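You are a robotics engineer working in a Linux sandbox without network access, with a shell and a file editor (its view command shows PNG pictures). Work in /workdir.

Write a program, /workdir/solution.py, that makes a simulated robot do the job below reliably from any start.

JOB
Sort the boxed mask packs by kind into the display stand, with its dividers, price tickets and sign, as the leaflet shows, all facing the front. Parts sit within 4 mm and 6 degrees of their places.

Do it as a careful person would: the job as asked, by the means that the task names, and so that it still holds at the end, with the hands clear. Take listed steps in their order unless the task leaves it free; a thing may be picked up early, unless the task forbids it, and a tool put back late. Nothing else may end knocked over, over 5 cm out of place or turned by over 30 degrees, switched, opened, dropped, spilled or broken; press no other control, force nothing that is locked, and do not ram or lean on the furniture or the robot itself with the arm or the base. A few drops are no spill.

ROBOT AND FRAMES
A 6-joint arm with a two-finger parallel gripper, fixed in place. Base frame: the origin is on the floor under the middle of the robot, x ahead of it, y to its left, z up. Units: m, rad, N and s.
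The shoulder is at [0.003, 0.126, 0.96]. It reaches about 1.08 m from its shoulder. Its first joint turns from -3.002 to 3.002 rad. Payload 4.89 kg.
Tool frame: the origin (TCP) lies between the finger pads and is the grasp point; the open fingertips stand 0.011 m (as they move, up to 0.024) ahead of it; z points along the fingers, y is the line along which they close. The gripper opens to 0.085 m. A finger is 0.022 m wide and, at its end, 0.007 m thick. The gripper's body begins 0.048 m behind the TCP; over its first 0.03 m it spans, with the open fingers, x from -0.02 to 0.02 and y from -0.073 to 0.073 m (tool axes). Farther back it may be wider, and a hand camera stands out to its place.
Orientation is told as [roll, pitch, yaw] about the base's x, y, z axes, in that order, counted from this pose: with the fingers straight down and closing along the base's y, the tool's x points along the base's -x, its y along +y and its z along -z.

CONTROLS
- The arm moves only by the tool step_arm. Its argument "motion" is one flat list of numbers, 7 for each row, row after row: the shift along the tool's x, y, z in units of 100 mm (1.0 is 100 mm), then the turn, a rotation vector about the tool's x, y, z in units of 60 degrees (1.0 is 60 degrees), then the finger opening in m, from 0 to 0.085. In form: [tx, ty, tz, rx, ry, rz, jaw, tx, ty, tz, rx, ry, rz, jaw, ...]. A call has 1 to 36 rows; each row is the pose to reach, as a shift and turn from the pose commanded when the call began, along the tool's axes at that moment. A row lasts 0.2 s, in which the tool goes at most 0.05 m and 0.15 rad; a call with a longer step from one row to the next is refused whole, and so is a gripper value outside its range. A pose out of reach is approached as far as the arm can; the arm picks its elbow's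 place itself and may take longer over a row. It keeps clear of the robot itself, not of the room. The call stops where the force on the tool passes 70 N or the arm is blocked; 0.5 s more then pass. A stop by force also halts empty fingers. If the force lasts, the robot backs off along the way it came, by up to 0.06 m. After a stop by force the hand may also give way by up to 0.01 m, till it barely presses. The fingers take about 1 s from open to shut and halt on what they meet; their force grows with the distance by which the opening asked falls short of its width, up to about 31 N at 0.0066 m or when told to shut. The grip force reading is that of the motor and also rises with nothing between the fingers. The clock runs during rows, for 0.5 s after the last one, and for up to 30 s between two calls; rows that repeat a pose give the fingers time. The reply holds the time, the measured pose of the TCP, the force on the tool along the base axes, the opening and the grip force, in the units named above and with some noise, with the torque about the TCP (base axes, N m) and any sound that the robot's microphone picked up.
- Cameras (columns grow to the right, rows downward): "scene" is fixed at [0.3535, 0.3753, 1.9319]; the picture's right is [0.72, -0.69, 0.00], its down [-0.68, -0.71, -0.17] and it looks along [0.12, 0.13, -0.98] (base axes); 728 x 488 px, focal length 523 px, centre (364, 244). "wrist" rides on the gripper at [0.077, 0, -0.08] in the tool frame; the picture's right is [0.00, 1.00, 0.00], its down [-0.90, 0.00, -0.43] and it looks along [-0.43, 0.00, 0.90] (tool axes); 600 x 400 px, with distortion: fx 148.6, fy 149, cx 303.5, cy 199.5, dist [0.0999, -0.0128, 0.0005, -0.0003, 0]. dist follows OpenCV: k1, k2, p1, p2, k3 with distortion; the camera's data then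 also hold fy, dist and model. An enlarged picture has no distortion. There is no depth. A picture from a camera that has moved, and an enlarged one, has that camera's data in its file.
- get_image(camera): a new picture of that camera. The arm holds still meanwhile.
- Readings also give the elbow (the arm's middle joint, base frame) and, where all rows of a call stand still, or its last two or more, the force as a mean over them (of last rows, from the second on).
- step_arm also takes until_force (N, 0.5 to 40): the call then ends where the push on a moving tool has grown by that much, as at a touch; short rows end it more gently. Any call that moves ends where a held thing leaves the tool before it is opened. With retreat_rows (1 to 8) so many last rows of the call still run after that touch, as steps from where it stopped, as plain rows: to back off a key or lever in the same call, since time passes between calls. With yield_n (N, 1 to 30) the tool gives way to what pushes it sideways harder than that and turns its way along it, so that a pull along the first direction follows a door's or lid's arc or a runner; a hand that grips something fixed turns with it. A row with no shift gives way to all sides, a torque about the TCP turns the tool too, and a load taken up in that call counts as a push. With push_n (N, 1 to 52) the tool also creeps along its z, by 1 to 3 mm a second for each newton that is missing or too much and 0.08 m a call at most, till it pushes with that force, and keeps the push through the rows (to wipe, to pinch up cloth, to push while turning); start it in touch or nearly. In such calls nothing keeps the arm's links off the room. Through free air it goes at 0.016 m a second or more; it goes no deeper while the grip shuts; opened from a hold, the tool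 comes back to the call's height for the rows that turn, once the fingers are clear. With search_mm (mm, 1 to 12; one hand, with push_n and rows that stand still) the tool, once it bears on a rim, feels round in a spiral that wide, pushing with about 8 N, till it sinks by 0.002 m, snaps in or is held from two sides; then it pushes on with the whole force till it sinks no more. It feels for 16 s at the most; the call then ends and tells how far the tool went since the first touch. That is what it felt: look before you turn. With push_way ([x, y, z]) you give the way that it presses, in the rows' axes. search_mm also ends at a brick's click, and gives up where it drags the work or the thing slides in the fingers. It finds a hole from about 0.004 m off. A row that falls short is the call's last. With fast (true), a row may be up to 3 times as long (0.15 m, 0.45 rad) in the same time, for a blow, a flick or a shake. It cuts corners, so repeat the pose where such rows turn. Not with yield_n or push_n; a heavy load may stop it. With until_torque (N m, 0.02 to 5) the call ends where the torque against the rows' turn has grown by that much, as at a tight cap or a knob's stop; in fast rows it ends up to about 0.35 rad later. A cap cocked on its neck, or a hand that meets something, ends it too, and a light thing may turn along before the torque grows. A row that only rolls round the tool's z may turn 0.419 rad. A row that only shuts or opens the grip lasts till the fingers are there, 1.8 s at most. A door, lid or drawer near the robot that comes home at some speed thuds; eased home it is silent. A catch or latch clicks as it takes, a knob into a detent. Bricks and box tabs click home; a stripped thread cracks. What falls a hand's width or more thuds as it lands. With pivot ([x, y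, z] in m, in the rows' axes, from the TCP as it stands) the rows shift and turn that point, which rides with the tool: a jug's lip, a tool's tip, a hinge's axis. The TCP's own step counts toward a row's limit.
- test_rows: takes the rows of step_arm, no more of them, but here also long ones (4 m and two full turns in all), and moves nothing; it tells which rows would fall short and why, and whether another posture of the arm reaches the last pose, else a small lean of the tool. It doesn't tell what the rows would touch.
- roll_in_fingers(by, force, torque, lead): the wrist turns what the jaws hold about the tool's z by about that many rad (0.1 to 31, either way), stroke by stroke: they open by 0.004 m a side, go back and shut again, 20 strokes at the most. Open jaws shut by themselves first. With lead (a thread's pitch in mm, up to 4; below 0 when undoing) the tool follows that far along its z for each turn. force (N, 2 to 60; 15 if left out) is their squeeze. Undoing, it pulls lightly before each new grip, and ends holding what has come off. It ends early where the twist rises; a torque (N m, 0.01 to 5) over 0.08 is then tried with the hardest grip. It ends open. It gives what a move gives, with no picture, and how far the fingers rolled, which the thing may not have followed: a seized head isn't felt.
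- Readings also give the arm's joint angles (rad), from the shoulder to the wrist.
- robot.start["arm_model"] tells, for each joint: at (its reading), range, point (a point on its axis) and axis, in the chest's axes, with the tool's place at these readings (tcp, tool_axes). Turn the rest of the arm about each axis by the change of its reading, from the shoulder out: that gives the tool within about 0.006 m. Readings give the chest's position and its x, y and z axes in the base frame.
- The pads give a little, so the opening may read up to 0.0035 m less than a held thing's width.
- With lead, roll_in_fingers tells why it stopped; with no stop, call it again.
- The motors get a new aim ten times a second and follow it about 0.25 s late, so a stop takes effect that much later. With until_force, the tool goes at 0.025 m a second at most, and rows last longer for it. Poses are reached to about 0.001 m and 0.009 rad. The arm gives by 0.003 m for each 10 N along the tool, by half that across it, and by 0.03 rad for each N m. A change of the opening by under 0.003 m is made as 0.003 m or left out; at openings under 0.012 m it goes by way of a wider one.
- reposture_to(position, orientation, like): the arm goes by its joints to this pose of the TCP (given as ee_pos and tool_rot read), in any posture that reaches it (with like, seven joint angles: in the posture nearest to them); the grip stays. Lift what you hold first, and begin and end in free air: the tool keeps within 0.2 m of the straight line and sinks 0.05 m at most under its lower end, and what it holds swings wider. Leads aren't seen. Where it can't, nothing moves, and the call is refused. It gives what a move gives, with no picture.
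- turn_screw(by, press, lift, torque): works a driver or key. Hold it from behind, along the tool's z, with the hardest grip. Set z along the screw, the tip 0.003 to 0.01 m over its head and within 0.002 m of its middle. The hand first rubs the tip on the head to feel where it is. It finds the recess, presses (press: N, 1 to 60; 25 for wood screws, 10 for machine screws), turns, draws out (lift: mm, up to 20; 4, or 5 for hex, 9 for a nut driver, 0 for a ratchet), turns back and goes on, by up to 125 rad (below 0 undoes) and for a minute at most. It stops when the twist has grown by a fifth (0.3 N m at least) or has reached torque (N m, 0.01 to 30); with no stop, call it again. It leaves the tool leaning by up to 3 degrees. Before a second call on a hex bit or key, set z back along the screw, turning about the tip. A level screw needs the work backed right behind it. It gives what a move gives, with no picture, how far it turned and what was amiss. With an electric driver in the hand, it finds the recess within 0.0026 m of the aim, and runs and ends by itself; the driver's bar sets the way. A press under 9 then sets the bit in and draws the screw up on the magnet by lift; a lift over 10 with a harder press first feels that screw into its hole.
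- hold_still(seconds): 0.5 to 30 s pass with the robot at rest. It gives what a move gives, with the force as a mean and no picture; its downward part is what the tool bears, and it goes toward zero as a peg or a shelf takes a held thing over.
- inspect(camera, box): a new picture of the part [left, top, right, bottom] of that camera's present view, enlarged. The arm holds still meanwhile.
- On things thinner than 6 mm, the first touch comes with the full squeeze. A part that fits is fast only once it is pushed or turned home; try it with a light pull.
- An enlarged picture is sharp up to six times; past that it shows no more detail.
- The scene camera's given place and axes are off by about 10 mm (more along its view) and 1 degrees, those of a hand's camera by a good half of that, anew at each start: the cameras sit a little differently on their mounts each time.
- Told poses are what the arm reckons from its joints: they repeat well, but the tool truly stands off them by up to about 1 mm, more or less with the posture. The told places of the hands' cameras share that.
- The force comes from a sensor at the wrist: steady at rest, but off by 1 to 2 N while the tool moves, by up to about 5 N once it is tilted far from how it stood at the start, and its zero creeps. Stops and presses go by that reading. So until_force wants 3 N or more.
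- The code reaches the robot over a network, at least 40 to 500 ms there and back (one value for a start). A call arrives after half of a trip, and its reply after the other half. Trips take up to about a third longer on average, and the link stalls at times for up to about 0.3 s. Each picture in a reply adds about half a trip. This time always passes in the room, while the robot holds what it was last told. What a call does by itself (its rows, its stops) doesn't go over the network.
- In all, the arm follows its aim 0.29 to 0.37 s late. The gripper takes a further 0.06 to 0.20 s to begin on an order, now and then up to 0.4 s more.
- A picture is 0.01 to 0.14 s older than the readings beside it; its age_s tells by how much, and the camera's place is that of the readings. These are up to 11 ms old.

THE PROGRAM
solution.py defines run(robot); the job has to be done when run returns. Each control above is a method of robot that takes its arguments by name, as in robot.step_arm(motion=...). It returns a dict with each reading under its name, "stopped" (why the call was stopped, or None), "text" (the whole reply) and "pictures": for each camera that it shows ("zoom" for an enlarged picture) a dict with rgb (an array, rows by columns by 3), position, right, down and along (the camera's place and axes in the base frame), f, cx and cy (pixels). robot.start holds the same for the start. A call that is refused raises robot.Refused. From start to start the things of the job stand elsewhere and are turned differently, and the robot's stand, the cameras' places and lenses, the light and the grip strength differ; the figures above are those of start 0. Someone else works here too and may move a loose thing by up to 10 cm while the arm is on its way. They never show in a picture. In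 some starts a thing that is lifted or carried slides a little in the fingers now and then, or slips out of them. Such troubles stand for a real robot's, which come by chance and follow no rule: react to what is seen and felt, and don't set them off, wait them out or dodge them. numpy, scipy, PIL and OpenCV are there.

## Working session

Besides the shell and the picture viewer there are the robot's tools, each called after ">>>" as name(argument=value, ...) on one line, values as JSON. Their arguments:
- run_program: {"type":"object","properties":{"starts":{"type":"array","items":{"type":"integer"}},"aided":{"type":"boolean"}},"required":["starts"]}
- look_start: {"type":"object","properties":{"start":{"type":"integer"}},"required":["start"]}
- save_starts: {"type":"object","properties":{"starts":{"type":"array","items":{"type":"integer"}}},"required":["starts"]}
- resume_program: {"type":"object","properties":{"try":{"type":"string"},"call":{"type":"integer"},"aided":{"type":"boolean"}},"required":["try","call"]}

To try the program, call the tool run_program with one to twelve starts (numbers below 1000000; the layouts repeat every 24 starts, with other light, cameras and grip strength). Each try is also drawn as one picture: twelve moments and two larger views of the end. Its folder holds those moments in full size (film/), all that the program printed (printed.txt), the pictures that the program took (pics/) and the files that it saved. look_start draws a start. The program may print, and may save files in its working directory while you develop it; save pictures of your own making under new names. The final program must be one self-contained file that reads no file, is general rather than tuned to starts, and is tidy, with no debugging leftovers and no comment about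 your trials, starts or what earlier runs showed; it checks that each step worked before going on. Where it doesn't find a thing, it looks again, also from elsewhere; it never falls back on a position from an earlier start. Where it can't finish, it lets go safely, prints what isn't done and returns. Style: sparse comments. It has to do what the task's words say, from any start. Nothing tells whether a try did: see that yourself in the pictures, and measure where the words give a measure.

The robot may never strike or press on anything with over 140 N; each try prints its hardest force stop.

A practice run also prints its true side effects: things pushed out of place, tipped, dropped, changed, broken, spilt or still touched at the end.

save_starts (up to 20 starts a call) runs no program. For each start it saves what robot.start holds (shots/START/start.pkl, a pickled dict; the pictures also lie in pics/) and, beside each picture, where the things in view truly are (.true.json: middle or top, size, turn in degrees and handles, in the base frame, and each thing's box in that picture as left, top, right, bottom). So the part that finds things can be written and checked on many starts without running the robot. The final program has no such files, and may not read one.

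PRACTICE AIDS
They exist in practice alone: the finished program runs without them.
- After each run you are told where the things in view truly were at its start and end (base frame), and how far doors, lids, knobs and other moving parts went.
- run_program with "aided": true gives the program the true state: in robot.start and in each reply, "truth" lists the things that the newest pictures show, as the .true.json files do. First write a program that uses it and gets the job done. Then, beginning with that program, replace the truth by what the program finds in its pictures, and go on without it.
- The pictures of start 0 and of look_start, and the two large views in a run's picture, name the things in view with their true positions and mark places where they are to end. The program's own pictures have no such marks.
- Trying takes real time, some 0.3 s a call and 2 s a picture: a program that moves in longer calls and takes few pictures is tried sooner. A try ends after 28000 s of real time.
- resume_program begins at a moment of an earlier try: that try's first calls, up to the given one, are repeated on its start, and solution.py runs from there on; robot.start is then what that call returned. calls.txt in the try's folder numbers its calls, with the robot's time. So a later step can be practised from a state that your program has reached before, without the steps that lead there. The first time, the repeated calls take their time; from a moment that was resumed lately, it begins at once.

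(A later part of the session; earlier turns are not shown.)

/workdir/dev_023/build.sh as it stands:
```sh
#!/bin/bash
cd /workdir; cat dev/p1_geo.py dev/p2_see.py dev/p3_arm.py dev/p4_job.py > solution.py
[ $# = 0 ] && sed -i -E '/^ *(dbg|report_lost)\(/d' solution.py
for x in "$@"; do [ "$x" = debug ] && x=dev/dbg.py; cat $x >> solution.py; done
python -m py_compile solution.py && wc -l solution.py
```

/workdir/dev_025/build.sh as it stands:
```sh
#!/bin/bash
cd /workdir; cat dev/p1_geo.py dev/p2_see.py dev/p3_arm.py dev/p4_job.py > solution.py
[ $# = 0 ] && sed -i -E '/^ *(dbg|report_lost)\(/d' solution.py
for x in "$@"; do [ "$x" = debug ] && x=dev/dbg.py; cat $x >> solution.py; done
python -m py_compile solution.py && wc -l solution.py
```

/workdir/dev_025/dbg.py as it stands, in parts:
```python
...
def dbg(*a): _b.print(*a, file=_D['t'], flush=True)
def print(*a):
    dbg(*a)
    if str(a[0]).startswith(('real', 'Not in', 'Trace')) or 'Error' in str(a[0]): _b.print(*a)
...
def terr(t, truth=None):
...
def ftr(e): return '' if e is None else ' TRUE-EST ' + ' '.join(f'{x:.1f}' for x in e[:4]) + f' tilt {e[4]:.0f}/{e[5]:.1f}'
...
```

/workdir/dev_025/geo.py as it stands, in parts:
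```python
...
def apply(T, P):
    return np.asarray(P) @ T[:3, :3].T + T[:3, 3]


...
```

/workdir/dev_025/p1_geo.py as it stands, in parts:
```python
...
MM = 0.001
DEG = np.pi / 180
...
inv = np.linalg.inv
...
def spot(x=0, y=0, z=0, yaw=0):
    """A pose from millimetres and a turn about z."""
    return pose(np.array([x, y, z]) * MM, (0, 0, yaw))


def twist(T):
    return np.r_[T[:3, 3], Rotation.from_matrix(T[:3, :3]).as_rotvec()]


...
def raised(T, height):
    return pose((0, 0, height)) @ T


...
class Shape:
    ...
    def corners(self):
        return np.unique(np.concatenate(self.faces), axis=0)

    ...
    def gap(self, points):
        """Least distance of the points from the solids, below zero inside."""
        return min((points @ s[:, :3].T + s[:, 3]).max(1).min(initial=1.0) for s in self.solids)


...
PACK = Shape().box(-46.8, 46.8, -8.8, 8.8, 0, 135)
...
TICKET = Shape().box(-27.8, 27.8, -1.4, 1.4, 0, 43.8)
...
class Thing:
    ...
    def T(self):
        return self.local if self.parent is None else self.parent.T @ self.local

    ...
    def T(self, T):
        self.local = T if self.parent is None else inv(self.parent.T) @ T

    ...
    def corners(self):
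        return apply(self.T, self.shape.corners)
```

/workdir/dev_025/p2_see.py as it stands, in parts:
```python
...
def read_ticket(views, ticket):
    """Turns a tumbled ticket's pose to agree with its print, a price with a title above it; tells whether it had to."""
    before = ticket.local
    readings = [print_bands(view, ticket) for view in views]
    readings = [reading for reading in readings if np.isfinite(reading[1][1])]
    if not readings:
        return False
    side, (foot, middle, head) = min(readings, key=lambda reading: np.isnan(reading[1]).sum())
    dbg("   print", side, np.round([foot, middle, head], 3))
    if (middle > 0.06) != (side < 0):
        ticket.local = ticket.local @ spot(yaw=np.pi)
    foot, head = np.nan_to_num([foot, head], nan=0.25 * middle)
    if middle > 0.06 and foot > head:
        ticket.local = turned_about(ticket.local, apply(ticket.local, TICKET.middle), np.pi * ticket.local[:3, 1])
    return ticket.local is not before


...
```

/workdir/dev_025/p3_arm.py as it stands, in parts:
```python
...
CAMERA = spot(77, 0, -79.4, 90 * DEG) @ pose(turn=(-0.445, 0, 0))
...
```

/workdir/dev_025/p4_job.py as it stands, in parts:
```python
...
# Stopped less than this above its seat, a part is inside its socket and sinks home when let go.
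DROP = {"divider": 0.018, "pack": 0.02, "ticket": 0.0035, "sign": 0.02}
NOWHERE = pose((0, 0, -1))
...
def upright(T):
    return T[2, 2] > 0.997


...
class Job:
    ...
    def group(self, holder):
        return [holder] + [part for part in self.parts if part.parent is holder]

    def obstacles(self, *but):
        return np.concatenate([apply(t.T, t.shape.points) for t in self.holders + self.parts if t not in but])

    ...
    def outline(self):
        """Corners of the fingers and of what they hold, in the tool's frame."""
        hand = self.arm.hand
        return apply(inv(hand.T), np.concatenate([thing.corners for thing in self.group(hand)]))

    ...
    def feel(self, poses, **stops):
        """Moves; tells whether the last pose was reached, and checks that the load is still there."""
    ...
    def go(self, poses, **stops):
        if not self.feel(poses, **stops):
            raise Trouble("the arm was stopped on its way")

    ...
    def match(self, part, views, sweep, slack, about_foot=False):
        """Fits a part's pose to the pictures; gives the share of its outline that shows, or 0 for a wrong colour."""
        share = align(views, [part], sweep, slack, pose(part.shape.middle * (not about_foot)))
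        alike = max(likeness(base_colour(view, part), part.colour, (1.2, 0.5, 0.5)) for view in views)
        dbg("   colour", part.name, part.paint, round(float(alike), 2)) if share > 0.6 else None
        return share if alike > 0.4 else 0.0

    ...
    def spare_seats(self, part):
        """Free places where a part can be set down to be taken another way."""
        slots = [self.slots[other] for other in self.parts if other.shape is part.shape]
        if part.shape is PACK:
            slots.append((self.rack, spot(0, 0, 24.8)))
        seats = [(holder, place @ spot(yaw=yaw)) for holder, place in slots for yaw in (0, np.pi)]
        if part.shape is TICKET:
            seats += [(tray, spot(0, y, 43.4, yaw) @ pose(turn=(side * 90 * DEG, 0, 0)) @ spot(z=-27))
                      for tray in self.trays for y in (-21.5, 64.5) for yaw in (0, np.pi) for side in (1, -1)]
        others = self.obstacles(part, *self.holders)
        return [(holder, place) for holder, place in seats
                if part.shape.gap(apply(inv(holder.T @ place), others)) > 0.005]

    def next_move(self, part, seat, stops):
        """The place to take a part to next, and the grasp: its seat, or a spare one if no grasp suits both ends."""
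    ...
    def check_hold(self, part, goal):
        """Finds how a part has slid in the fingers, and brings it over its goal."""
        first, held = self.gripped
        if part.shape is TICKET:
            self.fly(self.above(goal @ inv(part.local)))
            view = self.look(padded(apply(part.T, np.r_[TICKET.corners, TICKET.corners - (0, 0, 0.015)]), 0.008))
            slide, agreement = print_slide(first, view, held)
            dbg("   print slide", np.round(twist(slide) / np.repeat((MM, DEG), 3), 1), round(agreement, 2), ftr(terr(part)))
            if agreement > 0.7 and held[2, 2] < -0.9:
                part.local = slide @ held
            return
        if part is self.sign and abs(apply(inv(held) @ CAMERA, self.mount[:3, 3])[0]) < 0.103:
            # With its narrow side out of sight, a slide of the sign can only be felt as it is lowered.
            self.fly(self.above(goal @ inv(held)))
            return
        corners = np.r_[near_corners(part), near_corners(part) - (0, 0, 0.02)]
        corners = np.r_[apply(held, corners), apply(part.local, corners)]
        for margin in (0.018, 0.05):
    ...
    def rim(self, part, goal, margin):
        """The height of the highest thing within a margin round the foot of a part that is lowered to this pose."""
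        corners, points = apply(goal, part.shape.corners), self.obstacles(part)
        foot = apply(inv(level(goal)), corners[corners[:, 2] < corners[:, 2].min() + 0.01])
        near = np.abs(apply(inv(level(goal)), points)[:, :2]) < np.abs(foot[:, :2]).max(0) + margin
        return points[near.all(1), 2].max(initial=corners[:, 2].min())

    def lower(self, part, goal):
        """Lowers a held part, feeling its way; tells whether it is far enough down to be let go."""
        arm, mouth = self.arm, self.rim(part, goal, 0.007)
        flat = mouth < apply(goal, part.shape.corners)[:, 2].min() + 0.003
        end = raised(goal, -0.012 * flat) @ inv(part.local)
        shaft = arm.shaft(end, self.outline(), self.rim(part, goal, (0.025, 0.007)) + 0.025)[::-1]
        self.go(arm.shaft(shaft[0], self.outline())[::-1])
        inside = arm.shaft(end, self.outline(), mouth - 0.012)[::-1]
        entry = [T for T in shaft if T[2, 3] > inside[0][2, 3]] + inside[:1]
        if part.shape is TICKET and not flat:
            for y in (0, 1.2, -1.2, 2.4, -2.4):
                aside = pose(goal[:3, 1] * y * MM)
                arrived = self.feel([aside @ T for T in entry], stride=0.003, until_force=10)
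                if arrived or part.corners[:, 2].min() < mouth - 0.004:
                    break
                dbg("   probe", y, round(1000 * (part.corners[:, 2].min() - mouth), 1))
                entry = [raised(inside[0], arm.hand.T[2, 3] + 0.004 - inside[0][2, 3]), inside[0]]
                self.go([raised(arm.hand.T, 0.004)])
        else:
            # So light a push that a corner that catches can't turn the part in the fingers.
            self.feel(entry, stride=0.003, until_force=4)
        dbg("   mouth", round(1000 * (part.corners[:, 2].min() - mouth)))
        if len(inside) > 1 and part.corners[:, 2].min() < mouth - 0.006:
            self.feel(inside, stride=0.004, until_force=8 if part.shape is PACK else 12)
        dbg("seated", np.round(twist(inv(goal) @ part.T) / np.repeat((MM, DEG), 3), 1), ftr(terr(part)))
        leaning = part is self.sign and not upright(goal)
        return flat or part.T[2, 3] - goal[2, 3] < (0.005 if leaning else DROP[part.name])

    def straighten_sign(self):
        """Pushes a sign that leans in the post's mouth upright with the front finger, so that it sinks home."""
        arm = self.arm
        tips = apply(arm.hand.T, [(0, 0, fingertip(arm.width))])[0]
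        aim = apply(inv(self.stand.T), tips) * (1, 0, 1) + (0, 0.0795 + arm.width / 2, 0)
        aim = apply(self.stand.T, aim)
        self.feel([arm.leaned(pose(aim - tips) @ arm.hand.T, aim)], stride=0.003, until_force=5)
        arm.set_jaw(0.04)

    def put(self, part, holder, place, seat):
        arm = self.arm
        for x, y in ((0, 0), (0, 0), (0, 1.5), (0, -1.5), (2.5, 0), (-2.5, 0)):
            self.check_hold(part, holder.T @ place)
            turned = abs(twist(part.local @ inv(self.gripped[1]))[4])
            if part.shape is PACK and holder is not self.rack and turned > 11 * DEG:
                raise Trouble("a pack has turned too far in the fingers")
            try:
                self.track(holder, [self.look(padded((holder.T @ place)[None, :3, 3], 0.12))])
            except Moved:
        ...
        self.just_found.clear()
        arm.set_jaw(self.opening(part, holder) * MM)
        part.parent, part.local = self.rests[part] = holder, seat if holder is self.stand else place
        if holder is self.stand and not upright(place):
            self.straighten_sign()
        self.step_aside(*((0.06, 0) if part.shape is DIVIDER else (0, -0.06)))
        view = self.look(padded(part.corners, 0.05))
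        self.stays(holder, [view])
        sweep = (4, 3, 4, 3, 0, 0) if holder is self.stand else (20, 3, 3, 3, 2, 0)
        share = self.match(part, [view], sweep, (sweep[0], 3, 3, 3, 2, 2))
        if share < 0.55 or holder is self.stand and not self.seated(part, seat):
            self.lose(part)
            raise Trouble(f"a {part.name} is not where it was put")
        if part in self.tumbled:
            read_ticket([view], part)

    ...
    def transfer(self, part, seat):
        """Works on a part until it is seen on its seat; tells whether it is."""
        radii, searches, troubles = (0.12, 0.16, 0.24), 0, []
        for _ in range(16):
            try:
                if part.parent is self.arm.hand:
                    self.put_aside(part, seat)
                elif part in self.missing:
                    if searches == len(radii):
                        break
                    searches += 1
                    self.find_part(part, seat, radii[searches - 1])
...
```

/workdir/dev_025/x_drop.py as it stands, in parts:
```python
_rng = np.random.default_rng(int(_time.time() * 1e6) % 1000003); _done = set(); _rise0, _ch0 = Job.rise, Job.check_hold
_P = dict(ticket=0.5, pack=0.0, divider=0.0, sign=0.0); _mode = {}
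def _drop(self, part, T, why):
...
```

```bash
cd /workdir; n=$(grep -n "=== ticket pale" runs/025_start112/dbg.txt | head -1 | cut -d: -f1); sed -n "$n,\$p" runs/025_start112/dbg.txt | cut -c1-170 | grep -v "align ticket.*TRUE-EST.*xx" | grep -v "HELD" | awk '!(/align ticket/ && /f=/ && ++c[substr($0,1,9)]>3)' | head -150
```

```text
=== ticket pale stand [ 51. -81.  14.] grasp [ 0.    0.22 -0.98] -0.0
   [v112 align rack2 f=323] 0.88 d=-0.1 0.7 0.2 0.3 -0.0 -0.1
   [v112 align ticket23 f=323] 1.00 d=0.1 -0.1 0.1 -0.4 -0.0 0.1 TRUE-EST 2.0 0.0 -0.0 0.1 tilt 0/0.0
grip 0.056
   <call 354 t=710.5 F=[0.0, -0.2, 0.9] heard: thud | stopped in row 10: the held thing left the tool; the commanded pose is now the measured one
a ticket slipped out of the fingers
   [v116 align rack2 f=386] 0.94 d=-0.6 -0.3 0.5 0.3 0.0 0.1
   [v116 align ticket23 f=386] 0.21 d=-5.3 -0.5 -5.6 13.5 -5.3 0.1
   [v116 align ticket23 f=386] 0.94 d=1.9 0.5 -2.7 -0.2 -1.8 -0.1 TRUE-EST -2.2 -1.0 0.0 -165.5 tilt 90/89.8
   colour ticket pale 0.88
   [v116 align ticket23 f=386] 0.94 d=-0.0 0.0 -0.0 0.1 0.0 -0.0 TRUE-EST -2.2 -1.0 0.0 -143.7 tilt 90/89.9
   colour ticket pale 0.88
   colour ticket pale 0.88
   colour ticket pale 0.88
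   colour ticket pale 0.88
   colour ticket pale 0.88
   colour ticket pale 0.84
   colour ticket pale 0.84
   colour ticket pale 0.88
   colour ticket pale 0.88
   colour ticket pale 0.84
   colour ticket pale 0.84
   colour ticket pale 0.88
   colour ticket pale 0.88
   colour ticket pale 0.84
   colour ticket pale 0.84
   colour ticket pale 0.84
   colour ticket pale 0.84
   found 0.94 None [134. -79.   1.   4. 125. 125.]  TRUE-EST -2.2 -0.5 0.0 -169.6 tilt 90/89.8
LOST white price ticket stand frame [  74. -307.    1.] from drop [ -8. -40.   1.] yaw -17 tilt 90
   print 1.0 [0.001 0.23  0.09 ]
=== ticket pale tray [ 0.  5. 43.] grasp [ 0.  1. -0.] -0.0
   [v117 align ticket23 f=509] 0.84 d=0.1 -0.1 0.1 -0.1 0.3 0.2 TRUE-EST 2.0 0.6 0.0 -47.1 tilt 90/89.9
   print -1.0 [0.004 0.377 0.133]
   <call 365 t=754.9 F=[0.0, 0.2, 1.4] stopped in row 6: the force on the tool changed by as much as was asked; the commanded pose now lies on the row's line, as far alon
grip 0.056
   print slide [0. 0. 0. 0. 0. 0.] 0.7  TRUE-EST -1.9 -0.1 -0.1 32.8 tilt 90/89.7
   [v120 align tray3 f=262] 0.94 d=-0.3 -0.4 0.3 -0.1 0.0 -0.1
   <call 374 t=774.9 F=[0.3, -0.2, 2.0] stopped in row 14: the force on the tool changed by as much as was asked; the commanded pose now lies on the row's line, as far al
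   mouth -1
seated [ 0.3  0.7  0.2  0.1 -0.1  0. ]  TRUE-EST -1.6 -0.0 0.6 -0.3 tilt 90/89.8
   [v121 align tray3 f=414] 0.95 d=0.4 -0.1 0.3 0.0 -0.0 0.0
   [v121 align ticket23 f=414] 0.93 d=0.8 -1.3 0.6 -0.8 -0.0 0.0 TRUE-EST -1.7 1.7 0.0 -176.0 tilt 90/90.8
   colour ticket pale 0.94
   print -1.0 [0.005 0.32  0.132]
=== ticket pale rack [-135.  -38.    7.] grasp [ 0.    0.56 -0.83] -0.0
   [v122 align tray3 f=237] 0.99 d=0.2 -0.3 -0.6 0.0 0.1 0.1
   [v122 align ticket23 f=237] 1.00 d=0.1 0.2 0.2 0.4 -0.2 -0.0 TRUE-EST -1.5 0.7 -0.5 167.9 tilt 90/90.4
   print -1.0 [0.002 0.331 0.134]
grip 0.056
   print slide [ 1.5 -0.   2.8  0.  -3.8  0. ] 0.98  TRUE-EST 1.3 1.3 -3.1 -0.1 tilt 3/0.5
   [v125 align rack2 f=362] 0.84 d=0.3 -0.8 -0.3 0.6 0.2 -0.0
   <call 389 t=807.0 F=[0.4, -0.8, 3.9] stopped in row 11: the force on the tool changed by as much as was asked; the commanded pose now lies on the row's line, as far al
   probe 0 7.4
   <call 391 t=809.9 F=[0.5, -0.6, 3.4] stopped in row 6: the force on the tool changed by as much as was asked; the commanded pose now lies on the row's line, as far alo
   probe 1.2 7.4
   <call 393 t=812.8 F=[0.4, -0.3, 2.2] stopped in row 6: the force on the tool changed by as much as was asked; the commanded pose now lies on the row's line, as far alo
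   probe -1.2 7.0
   <call 395 t=815.9 F=[0.5, -0.7, 3.6] stopped in row 7: the force on the tool changed by as much as was asked; the commanded pose now lies on the row's line, as far alo
   probe 2.4 7.3
   <call 397 t=819.8 F=[0.7, -0.7, 3.1] stopped in row 11: the force on the tool changed by as much as was asked; the commanded pose now lies on the row's line, as far al
   probe -2.4 -2.7
   mouth 1
seated [ 0.  -1.8 11.3  0.3 -0.1 -0.4]  TRUE-EST 1.4 2.0 -7.0 0.5 tilt 2/0.9
   print slide [ 3.5 -0.   6.   0.  -2.4  0. ] 0.98  TRUE-EST 1.9 1.7 -7.4 1.0 tilt 2/0.8
   [v127 align rack2 f=359] 0.86 d=0.1 -0.0 -0.3 0.5 0.2 -0.1
   <call 403 t=830.1 F=[0.4, -0.4, 3.2] stopped in row 11: the force on the tool changed by as much as was asked; the commanded pose now lies on the row's line, as far al
   probe 0 7.2
   <call 405 t=833.0 F=[0.4, -0.7, 3.4] stopped in row 6: the force on the tool changed by as much as was asked; the commanded pose now lies on the row's line, as far alo
   probe 1.2 7.4
   <call 407 t=836.7 F=[0.7, -1.1, 4.0] stopped in row 10: the force on the tool changed by as much as was asked; the commanded pose now lies on the row's line, as far al
   probe -1.2 -2.7
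   <call 409 t=839.8 F=[0.3, -0.7, 3.1] stopped in row 7: the force on the tool changed by as much as was asked; the commanded pose now lies on the row's line, as far alo
   probe 2.4 -2.7
   <call 411 t=842.9 F=[0.9, -0.4, 3.2] stopped in row 7: the force on the tool changed by as much as was asked; the commanded pose now lies on the row's line, as far alo
   probe -2.4 -2.7
   mouth 1
seated [-0.5 -1.8 11.3  0.8 -0.  -0.1]  TRUE-EST 1.2 1.2 -7.1 0.2 tilt 1/1.3
   print slide [ 3.3 -0.   5.6  0.  -1.4  0. ] 0.98  TRUE-EST 0.7 1.6 -7.6 0.2 tilt 0/0.5
   [v129 align rack2 f=362] 0.84 d=-0.0 0.2 0.1 0.6 0.2 0.1
   <call 417 t=853.0 F=[0.5, -0.7, 3.1] stopped in row 10: the force on the tool changed by as much as was asked; the commanded pose now lies on the row's line, as far al
   probe 0 10.7
   <call 419 t=856.0 F=[0.3, -0.9, 3.3] stopped in row 6: the force on the tool changed by as much as was asked; the commanded pose now lies on the row's line, as far alo
   probe 1.2 10.5
   <call 421 t=859.6 F=[0.7, -0.2, 3.6] stopped in row 10: the force on the tool changed by as much as was asked; the commanded pose now lies on the row's line, as far al
   probe -1.2 0.4
   <call 423 t=862.7 F=[0.5, -0.4, 3.5] stopped in row 7: the force on the tool changed by as much as was asked; the commanded pose now lies on the row's line, as far alo
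   probe 2.4 0.4
   <call 425 t=865.9 F=[0.6, -0.5, 3.4] stopped in row 7: the force on the tool changed by as much as was asked; the commanded pose now lies on the row's line, as far alo
   probe -2.4 0.1
   mouth 4
seated [ 0.2 -1.8 14.2 -0.   0.  -0. ]  TRUE-EST 1.1 0.4 -10.2 1.0 tilt 3/0.6
   print slide [ 4.9 -0.   7.5  0.   1.6  0. ] 0.97  TRUE-EST 1.6 0.5 -9.7 1.0 tilt 4/0.3
   [v131 align rack2 f=362] 0.85 d=0.1 -0.2 -0.3 0.5 0.3 0.4
   <call 431 t=876.0 F=[0.4, -1.0, 3.3] stopped in row 11: the force on the tool changed by as much as was asked; the commanded pose now lies on the row's line, as far al
   probe 0 10.0
   <call 433 t=878.9 F=[0.7, -0.2, 2.3] stopped in row 6: the force on the tool changed by as much as was asked; the commanded pose now lies on the row's line, as far alo
   probe 1.2 9.3
   <call 435 t=881.8 F=[0.6, -0.9, 2.9] stopped in row 6: the force on the tool changed by as much as was asked; the commanded pose now lies on the row's line, as far alo
   probe -1.2 9.6
   <call 437 t=885.5 F=[1.0, 0.1, 3.5] stopped in row 10: the force on the tool changed by as much as was asked; the commanded pose now lies on the row's line, as far alo
   probe 2.4 -0.4
   <call 439 t=888.6 F=[0.8, 0.1, 3.1] stopped in row 7: the force on the tool changed by as much as was asked; the commanded pose now lies on the row's line, as far alon
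   probe -2.4 -0.5
   mouth 3
seated [ 0.1 -2.1 13.4 -0.  -0.2  0.2]  TRUE-EST 1.5 -1.7 -9.3 1.4 tilt 10/0.5
   print slide [ 3.8 -0.   6.   0.   7.6  0. ] 0.97  TRUE-EST 1.7 -0.6 -9.6 1.5 tilt 9/1.0
   [v133 align rack2 f=361] 0.56 d=-0.1 -3.5 -0.7 -0.1 0.4 -0.1
   <call 445 t=899.4 F=[0.8, -0.2, 2.9] stopped in row 14: the force on the tool changed by as much as was asked; the commanded pose now lies on the row's line, as far al
   probe 0 -1.1
   <call 447 t=902.3 F=[0.7, -0.3, 3.0] stopped in row 6: the force on the tool changed by as much as was asked; the commanded pose now lies on the row's line, as far alo
   probe 1.2 -1.4
   <call 449 t=905.2 F=[1.4, 0.1, 3.6] stopped in row 6: the force on the tool changed by as much as was asked; the commanded pose now lies on the row's line, as far alon
   probe -1.2 -1.6
   <call 451 t=908.4 F=[0.3, -0.2, 2.8] stopped in row 7: the force on the tool changed by as much as was asked; the commanded pose now lies on the row's line, as far alo
   probe 2.4 -1.6
   <call 453 t=911.5 F=[1.1, -0.8, 3.0] stopped in row 7: the force on the tool changed by as much as was asked; the commanded pose now lies on the row's line, as far alo
   probe -2.4 -1.9
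   mouth 2
seated [-0.1 -2.1 12.5  0.1  0.1  0.2]  TRUE-EST 2.1 -1.7 -8.6 1.6 tilt 14/0.5
   print slide [ 3.  -0.   4.9  0.  11.8  0. ] 0.96  TRUE-EST 1.4 -2.1 -8.6 1.6 tilt 14/0.6
   [v135 align rack2 f=366] 0.52 d=1.0 -2.5 0.2 -0.1 0.4 0.8
   [v136 sweep_colours rack2 f=358] 0.29 d=0.3 -2.5 0.0 0.0 0.0 2.0
   [v137 align rack2 f=574] 0.83 d=0.1 -0.8 0.9 0.7 0.2 0.1
   [v137 align rack2 f=574] 0.82 d=0.0 -0.0 0.9 0.7 0.2 0.0
a ticket won't go in
   print slide [ 2.9 -0.   5.1  0.  11.4  0. ] 0.96  TRUE-EST 2.1 -2.1 -8.6 1.6 tilt 13/0.7
   [v139 align rack2 f=360] 0.86 d=-0.3 0.1 0.4 0.8 0.4 0.1
   <call 465 t=928.6 F=[0.6, -0.8, 3.5] stopped in row 10: the force on the tool changed by as much as was asked; the commanded pose now lies on the row's line, as far al
   probe 0 9.5
   <call 467 t=931.5 F=[1.1, -0.4, 2.8] stopped in row 6: the force on the tool changed by as much as was asked; the commanded pose now lies on the row's line, as far alo
   probe 1.2 8.9
   mouth -8
seated [ 0.1 -1.9  2.  -0.2 -0.3 -0.1]  TRUE-EST 1.5 -3.6 -8.8 1.7 tilt 17/0.6
   [v140 align rack2 f=598] 0.68 d=0.2 2.8 -0.0 0.1 -0.0 0.6
   [v140 align ticket23 f=598] 0.31 d=7.3 1.3 1.4 -0.4 0.2 0.2
a ticket is not where it was put
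   [v143 align rack2 f=384] 0.94 d=-0.4 0.1 1.5 0.5 0.1 0.1
   [v143 align ticket23 f=384] 0.64 d=6.4 -0.3 -4.5 12.3 14.9 0.1
   colour ticket pale 1.0
   [v143 align ticket23 f=384] 0.95 d=-0.3 1.6 -2.3 -0.0 5.8 -0.6 TRUE-EST -2.0 -2.0 -0.0 -88.6 tilt 90/90.0
   colour ticket pale 0.85
   [v143 align ticket23 f=384] 0.94 d=-0.0 0.0 -0.0 0.0 0.0 -0.0 TRUE-EST -2.0 -2.1 -0.0 -88.2 tilt 90/90.0
   colour ticket pale 0.86
   colour ticket pale 0.83
   colour ticket pale 0.83
   colour ticket pale 0.83
   colour ticket pale 0.83
   colour ticket pale 0.86
   colour ticket pale 0.86
```

```bash
cd /workdir; python - <<'EOF'
import re
p='dev/p4_job.py'; s=open(p).read()
def rep(a,b):
    global s
    assert s.count(a)==1,(s.count(a),a)
    s=s.replace(a,b)
rep('''DROP = {"divider": 0.018, "pack": 0.02, "ticket": 0.0035, "sign": 0.02}''','''DROP = 0.018''')
rep('''            if agreement > 0.7 and held[2, 2] < -0.9:
''','''            if agreement > 0.8 and upright(goal) and abs(apply(inv(held), CAMERA[:3, 3])[1]) > 0.04:
''')
a=s.index('    def lower(self, part, goal):'); b=s.index('    def straighten_sign')
s=s[:a]+'''    def feel_for_slot(self, part, goal, mouth):
        """Lowers a ticket at one place after another across its slot; tells whether it went in."""
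        for y in (0, 1.2, -1.2, 2.4, -2.4):
            shaft = self.arm.shaft(goal @ spot(0, y) @ inv(part.local), self.outline(), part.corners[:, 2].min())
            arrived = self.feel(shaft[::-1], stride=0.003, until_force=10)
            height = part.corners[:, 2].min() - mouth
            dbg("   probe", y, round(1000 * height, 1), ftr(terr(part)))
            if arrived or height < -0.004:
                return True
            if height > 0.002:
                # It has met the rim early, so it has slid in the fingers.
                part.T = raised(part.T, -height)
            self.go([raised(self.arm.hand.T, 0.004)])
        return False

    def lower(self, part, goal):
        """Lowers a held part, feeling its way; tells whether it is far enough down to be let go."""
        arm, mouth = self.arm, self.rim(part, goal, 0.007)
        flat = mouth < apply(goal, part.shape.corners)[:, 2].min() + 0.003
        end = raised(goal, -0.012 * flat) @ inv(part.local)
        shaft = arm.shaft(end, self.outline(), self.rim(part, goal, (0.025, 0.007)) + 0.025)[::-1]
        self.go(arm.shaft(shaft[0], self.outline())[::-1])
        if part.shape is TICKET and not flat:
            return self.feel_for_slot(part, goal, mouth)
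        inside = arm.shaft(end, self.outline(), mouth - 0.012)[::-1]
        # So light a push that a corner that catches can't turn the part in the fingers.
        self.feel([T for T in shaft if T[2, 3] > inside[0][2, 3]] + inside[:1], stride=0.003, until_force=4)
        dbg("   mouth", round(1000 * (part.corners[:, 2].min() - mouth)))
        if len(inside) > 1 and part.corners[:, 2].min() < mouth - 0.006:
            self.feel(inside, stride=0.004, until_force=8 if part.shape is PACK else 12)
        dbg("seated", np.round(twist(inv(goal) @ part.T) / np.repeat((MM, DEG), 3), 1), ftr(terr(part)))
        leaning = part is self.sign and not upright(goal)
        return flat or part.T[2, 3] - goal[2, 3] < (0.005 if leaning else DROP)

'''+s[b:]
open(p,'w').write(s)
p='dev/p2_see.py'; s=open(p).read()
rep('nan=0.25 * middle','nan=0.17 * middle')
open(p,'w').write(s)
EOF
grep -h "^seated" runs/02[1-5]*/dbg.txt | python -c "
import sys,re
import numpy as np
v=[]
for l in sys.stdin:
    m=re.search(r'\[(.*?)\]',l); z=float(m.group(1).split()[2]); v.append(z)
v=np.array(v); print(len(v)); print(np.sort(v[v>5]))"
```

```text
801
[  5.1   5.2   5.3   5.3   5.5   5.5   5.5   5.6   5.6   5.6   5.7   5.7
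   5.7   5.8   5.9   5.9   6.    6.    6.1   6.2   6.2   6.2   6.3   6.4
   6.5   6.5   6.5   6.6   6.6   6.7   6.8   6.9   7.    7.    7.    7.
   7.1   7.1   7.1   7.2   7.2   7.3   7.3   7.3   7.6   7.8   8.6   9.2
  11.3  11.3  12.5  12.6  13.4  13.8  14.2  14.9  22.5  23.2  23.5  23.8
  23.8  24.9  25.1  25.3  25.3  25.3  25.3  25.7  25.9  25.9  26.1  26.1
  26.1  26.2  26.2  26.2  26.3  26.3  26.4  26.4  26.4  26.4  26.4  26.5
  26.5  26.5  26.6  26.6  26.6  26.6  26.6  26.7  26.7  26.8  26.8  26.9
  27.1  29.3  34.6  42.7  43.3  44.2  44.2  44.3  44.3  53.2  72.4  79.5
 134.8 135.8]
```

```bash
cd /workdir; python - <<'EOF'
p='dev/p4_job.py'; s=open(p).read()
def rep(a,b):
    global s
    assert s.count(a)==1,(s.count(a),a)
    s=s.replace(a,b)
rep('''        sweep = (4, 3, 4, 3, 0, 0) if holder is self.stand else (20, 3, 3, 3, 2, 0)
        share = self.match(part, [view], sweep, (sweep[0], 3, 3, 3, 2, 2))
''','''        share = self.match(part, [view], *self.play(part))
''')
rep('''    def put(self, part, holder, place, seat):
''','''    def play(self, part):
        """The sweep and the slack for fitting a part that has just been set down."""
        if part.parent is self.stand:
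            return (4, 3, 4, 3, 0, 0), (4, 3, 3, 3, 2, 2)
        if not upright(part.T):
            return (6, 0, 8, 0, 6, 0), (5, 0, 5, 0, 5, 0)
        if part.shape is TICKET:
            return (4, 2, 0, 4, 0, 0), (3, 1, 0, 3, 0, 1)
        return (20, 3, 3, 3, 2, 0), (20, 3, 3, 3, 2, 2)

    def put(self, part, holder, place, seat):
''')
rep('''        others = self.obstacles(part, *self.holders)
        return [(holder, place) for holder, place in seats
                if part.shape.gap(apply(inv(holder.T @ place), others)) > 0.005]
''','''        others = self.obstacles(part, *self.holders)
        return [(holder, place) for holder, place in seats
                if part.shape.gap(apply(inv(holder.T @ place), others)) > 0.005
                and np.abs(apply(holder.T @ place, part.shape.corners) - part.corners).max() > 0.01]
''')
rep('for _ in range(16):','for _ in range(24):')
open(p,'w').write(s)
EOF
sed -i 's/ticket=0.5/ticket=0.7/' dev/x_drop.py; dev/build.sh debug dev/x_drop.py; cat dev/t_plan.py | head -40
```

```text
1583 solution.py
import pickle,time,sys
exec(''.join(open(f'/workdir/dev/{p}.py').read() for p in ('p1_geo','p2_see','p3_arm','p4_job')))
def dbg(*a): pass
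L=pickle.load(open('dev/layouts.pkl','rb'))
def mk(s):
    class R: start=pickle.load(open(f'shots/{s}/start.pkl','rb'))
    j=Job(R)
    for h,(c,y) in zip(j.holders,L[s]): h.T=pose((c[0],c[1],TABLE),(0,0,y*DEG))
    for p,k in zip(j.packs+j.tickets,'kids cloth pale cloth kids cloth pink pale kids pink pale pink kids pink cloth pale'.split()): p.paint=k
    for i in (3,7): j.packs[i].local=j.packs[i].local@spot(yaw=np.pi)
    return j
def route(j,p,seat):
    o=''
    for _ in range(4):
        m=j.next_move(p,seat,0) or j.next_move(p,seat,2)
        if m is None: return o+'!!'
        h,pl,g=m
        o+=(('L' if g[0,0]<0 else 'R')+'%d'%round(-np.arcsin(g[0,2])/0.15)+(lambda x:'@%d'%x if abs(x)>5 else '')(round(1000*(g@(0,0,0.005,1))[0]))) if p.name!='ticket' else ('F' if g[1,0]<0 or g[2,0]>0.9 else 'B')+'%d'%round(np.arctan2(g[1,2],-g[2,2])/DEG)+'d%d'%round(62.9-g[2,3]*1000)
        if h is j.stand: return o+('' if upright(pl) else '/%d'%round(np.arccos(pl[2,2])/DEG))
        o+='>'+h.name[0]+'>'; p.parent,p.local=h,pl
    return o+'??'
if __name__=='__main__':
  for s in map(int,sys.argv[1:]) if sys.argv[1:] else range(24):
    j=mk(s); o=f'{s}: '; t0=time.time(); seats={}
    for seat,parts in sum(j.steps(),[]):
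        parts=sorted((p for p in parts if p not in seats),key=lambda part: (part.local[0, 0] > 0, -norm(part.T[:2, 3])))
        p=next((p for p in parts if j.next_move(p,seat,0)),parts[0]); seats[p]=seat
        r=route(j,p,seat)
        if r not in ('L0','R0'): o+=p.name[0]+(str(j.packs.index(p)) if p in j.packs else '')+r+' '
        p.parent,p.local=j.stand,seat
    print(o,f'{time.time()-t0:.0f}s')
```

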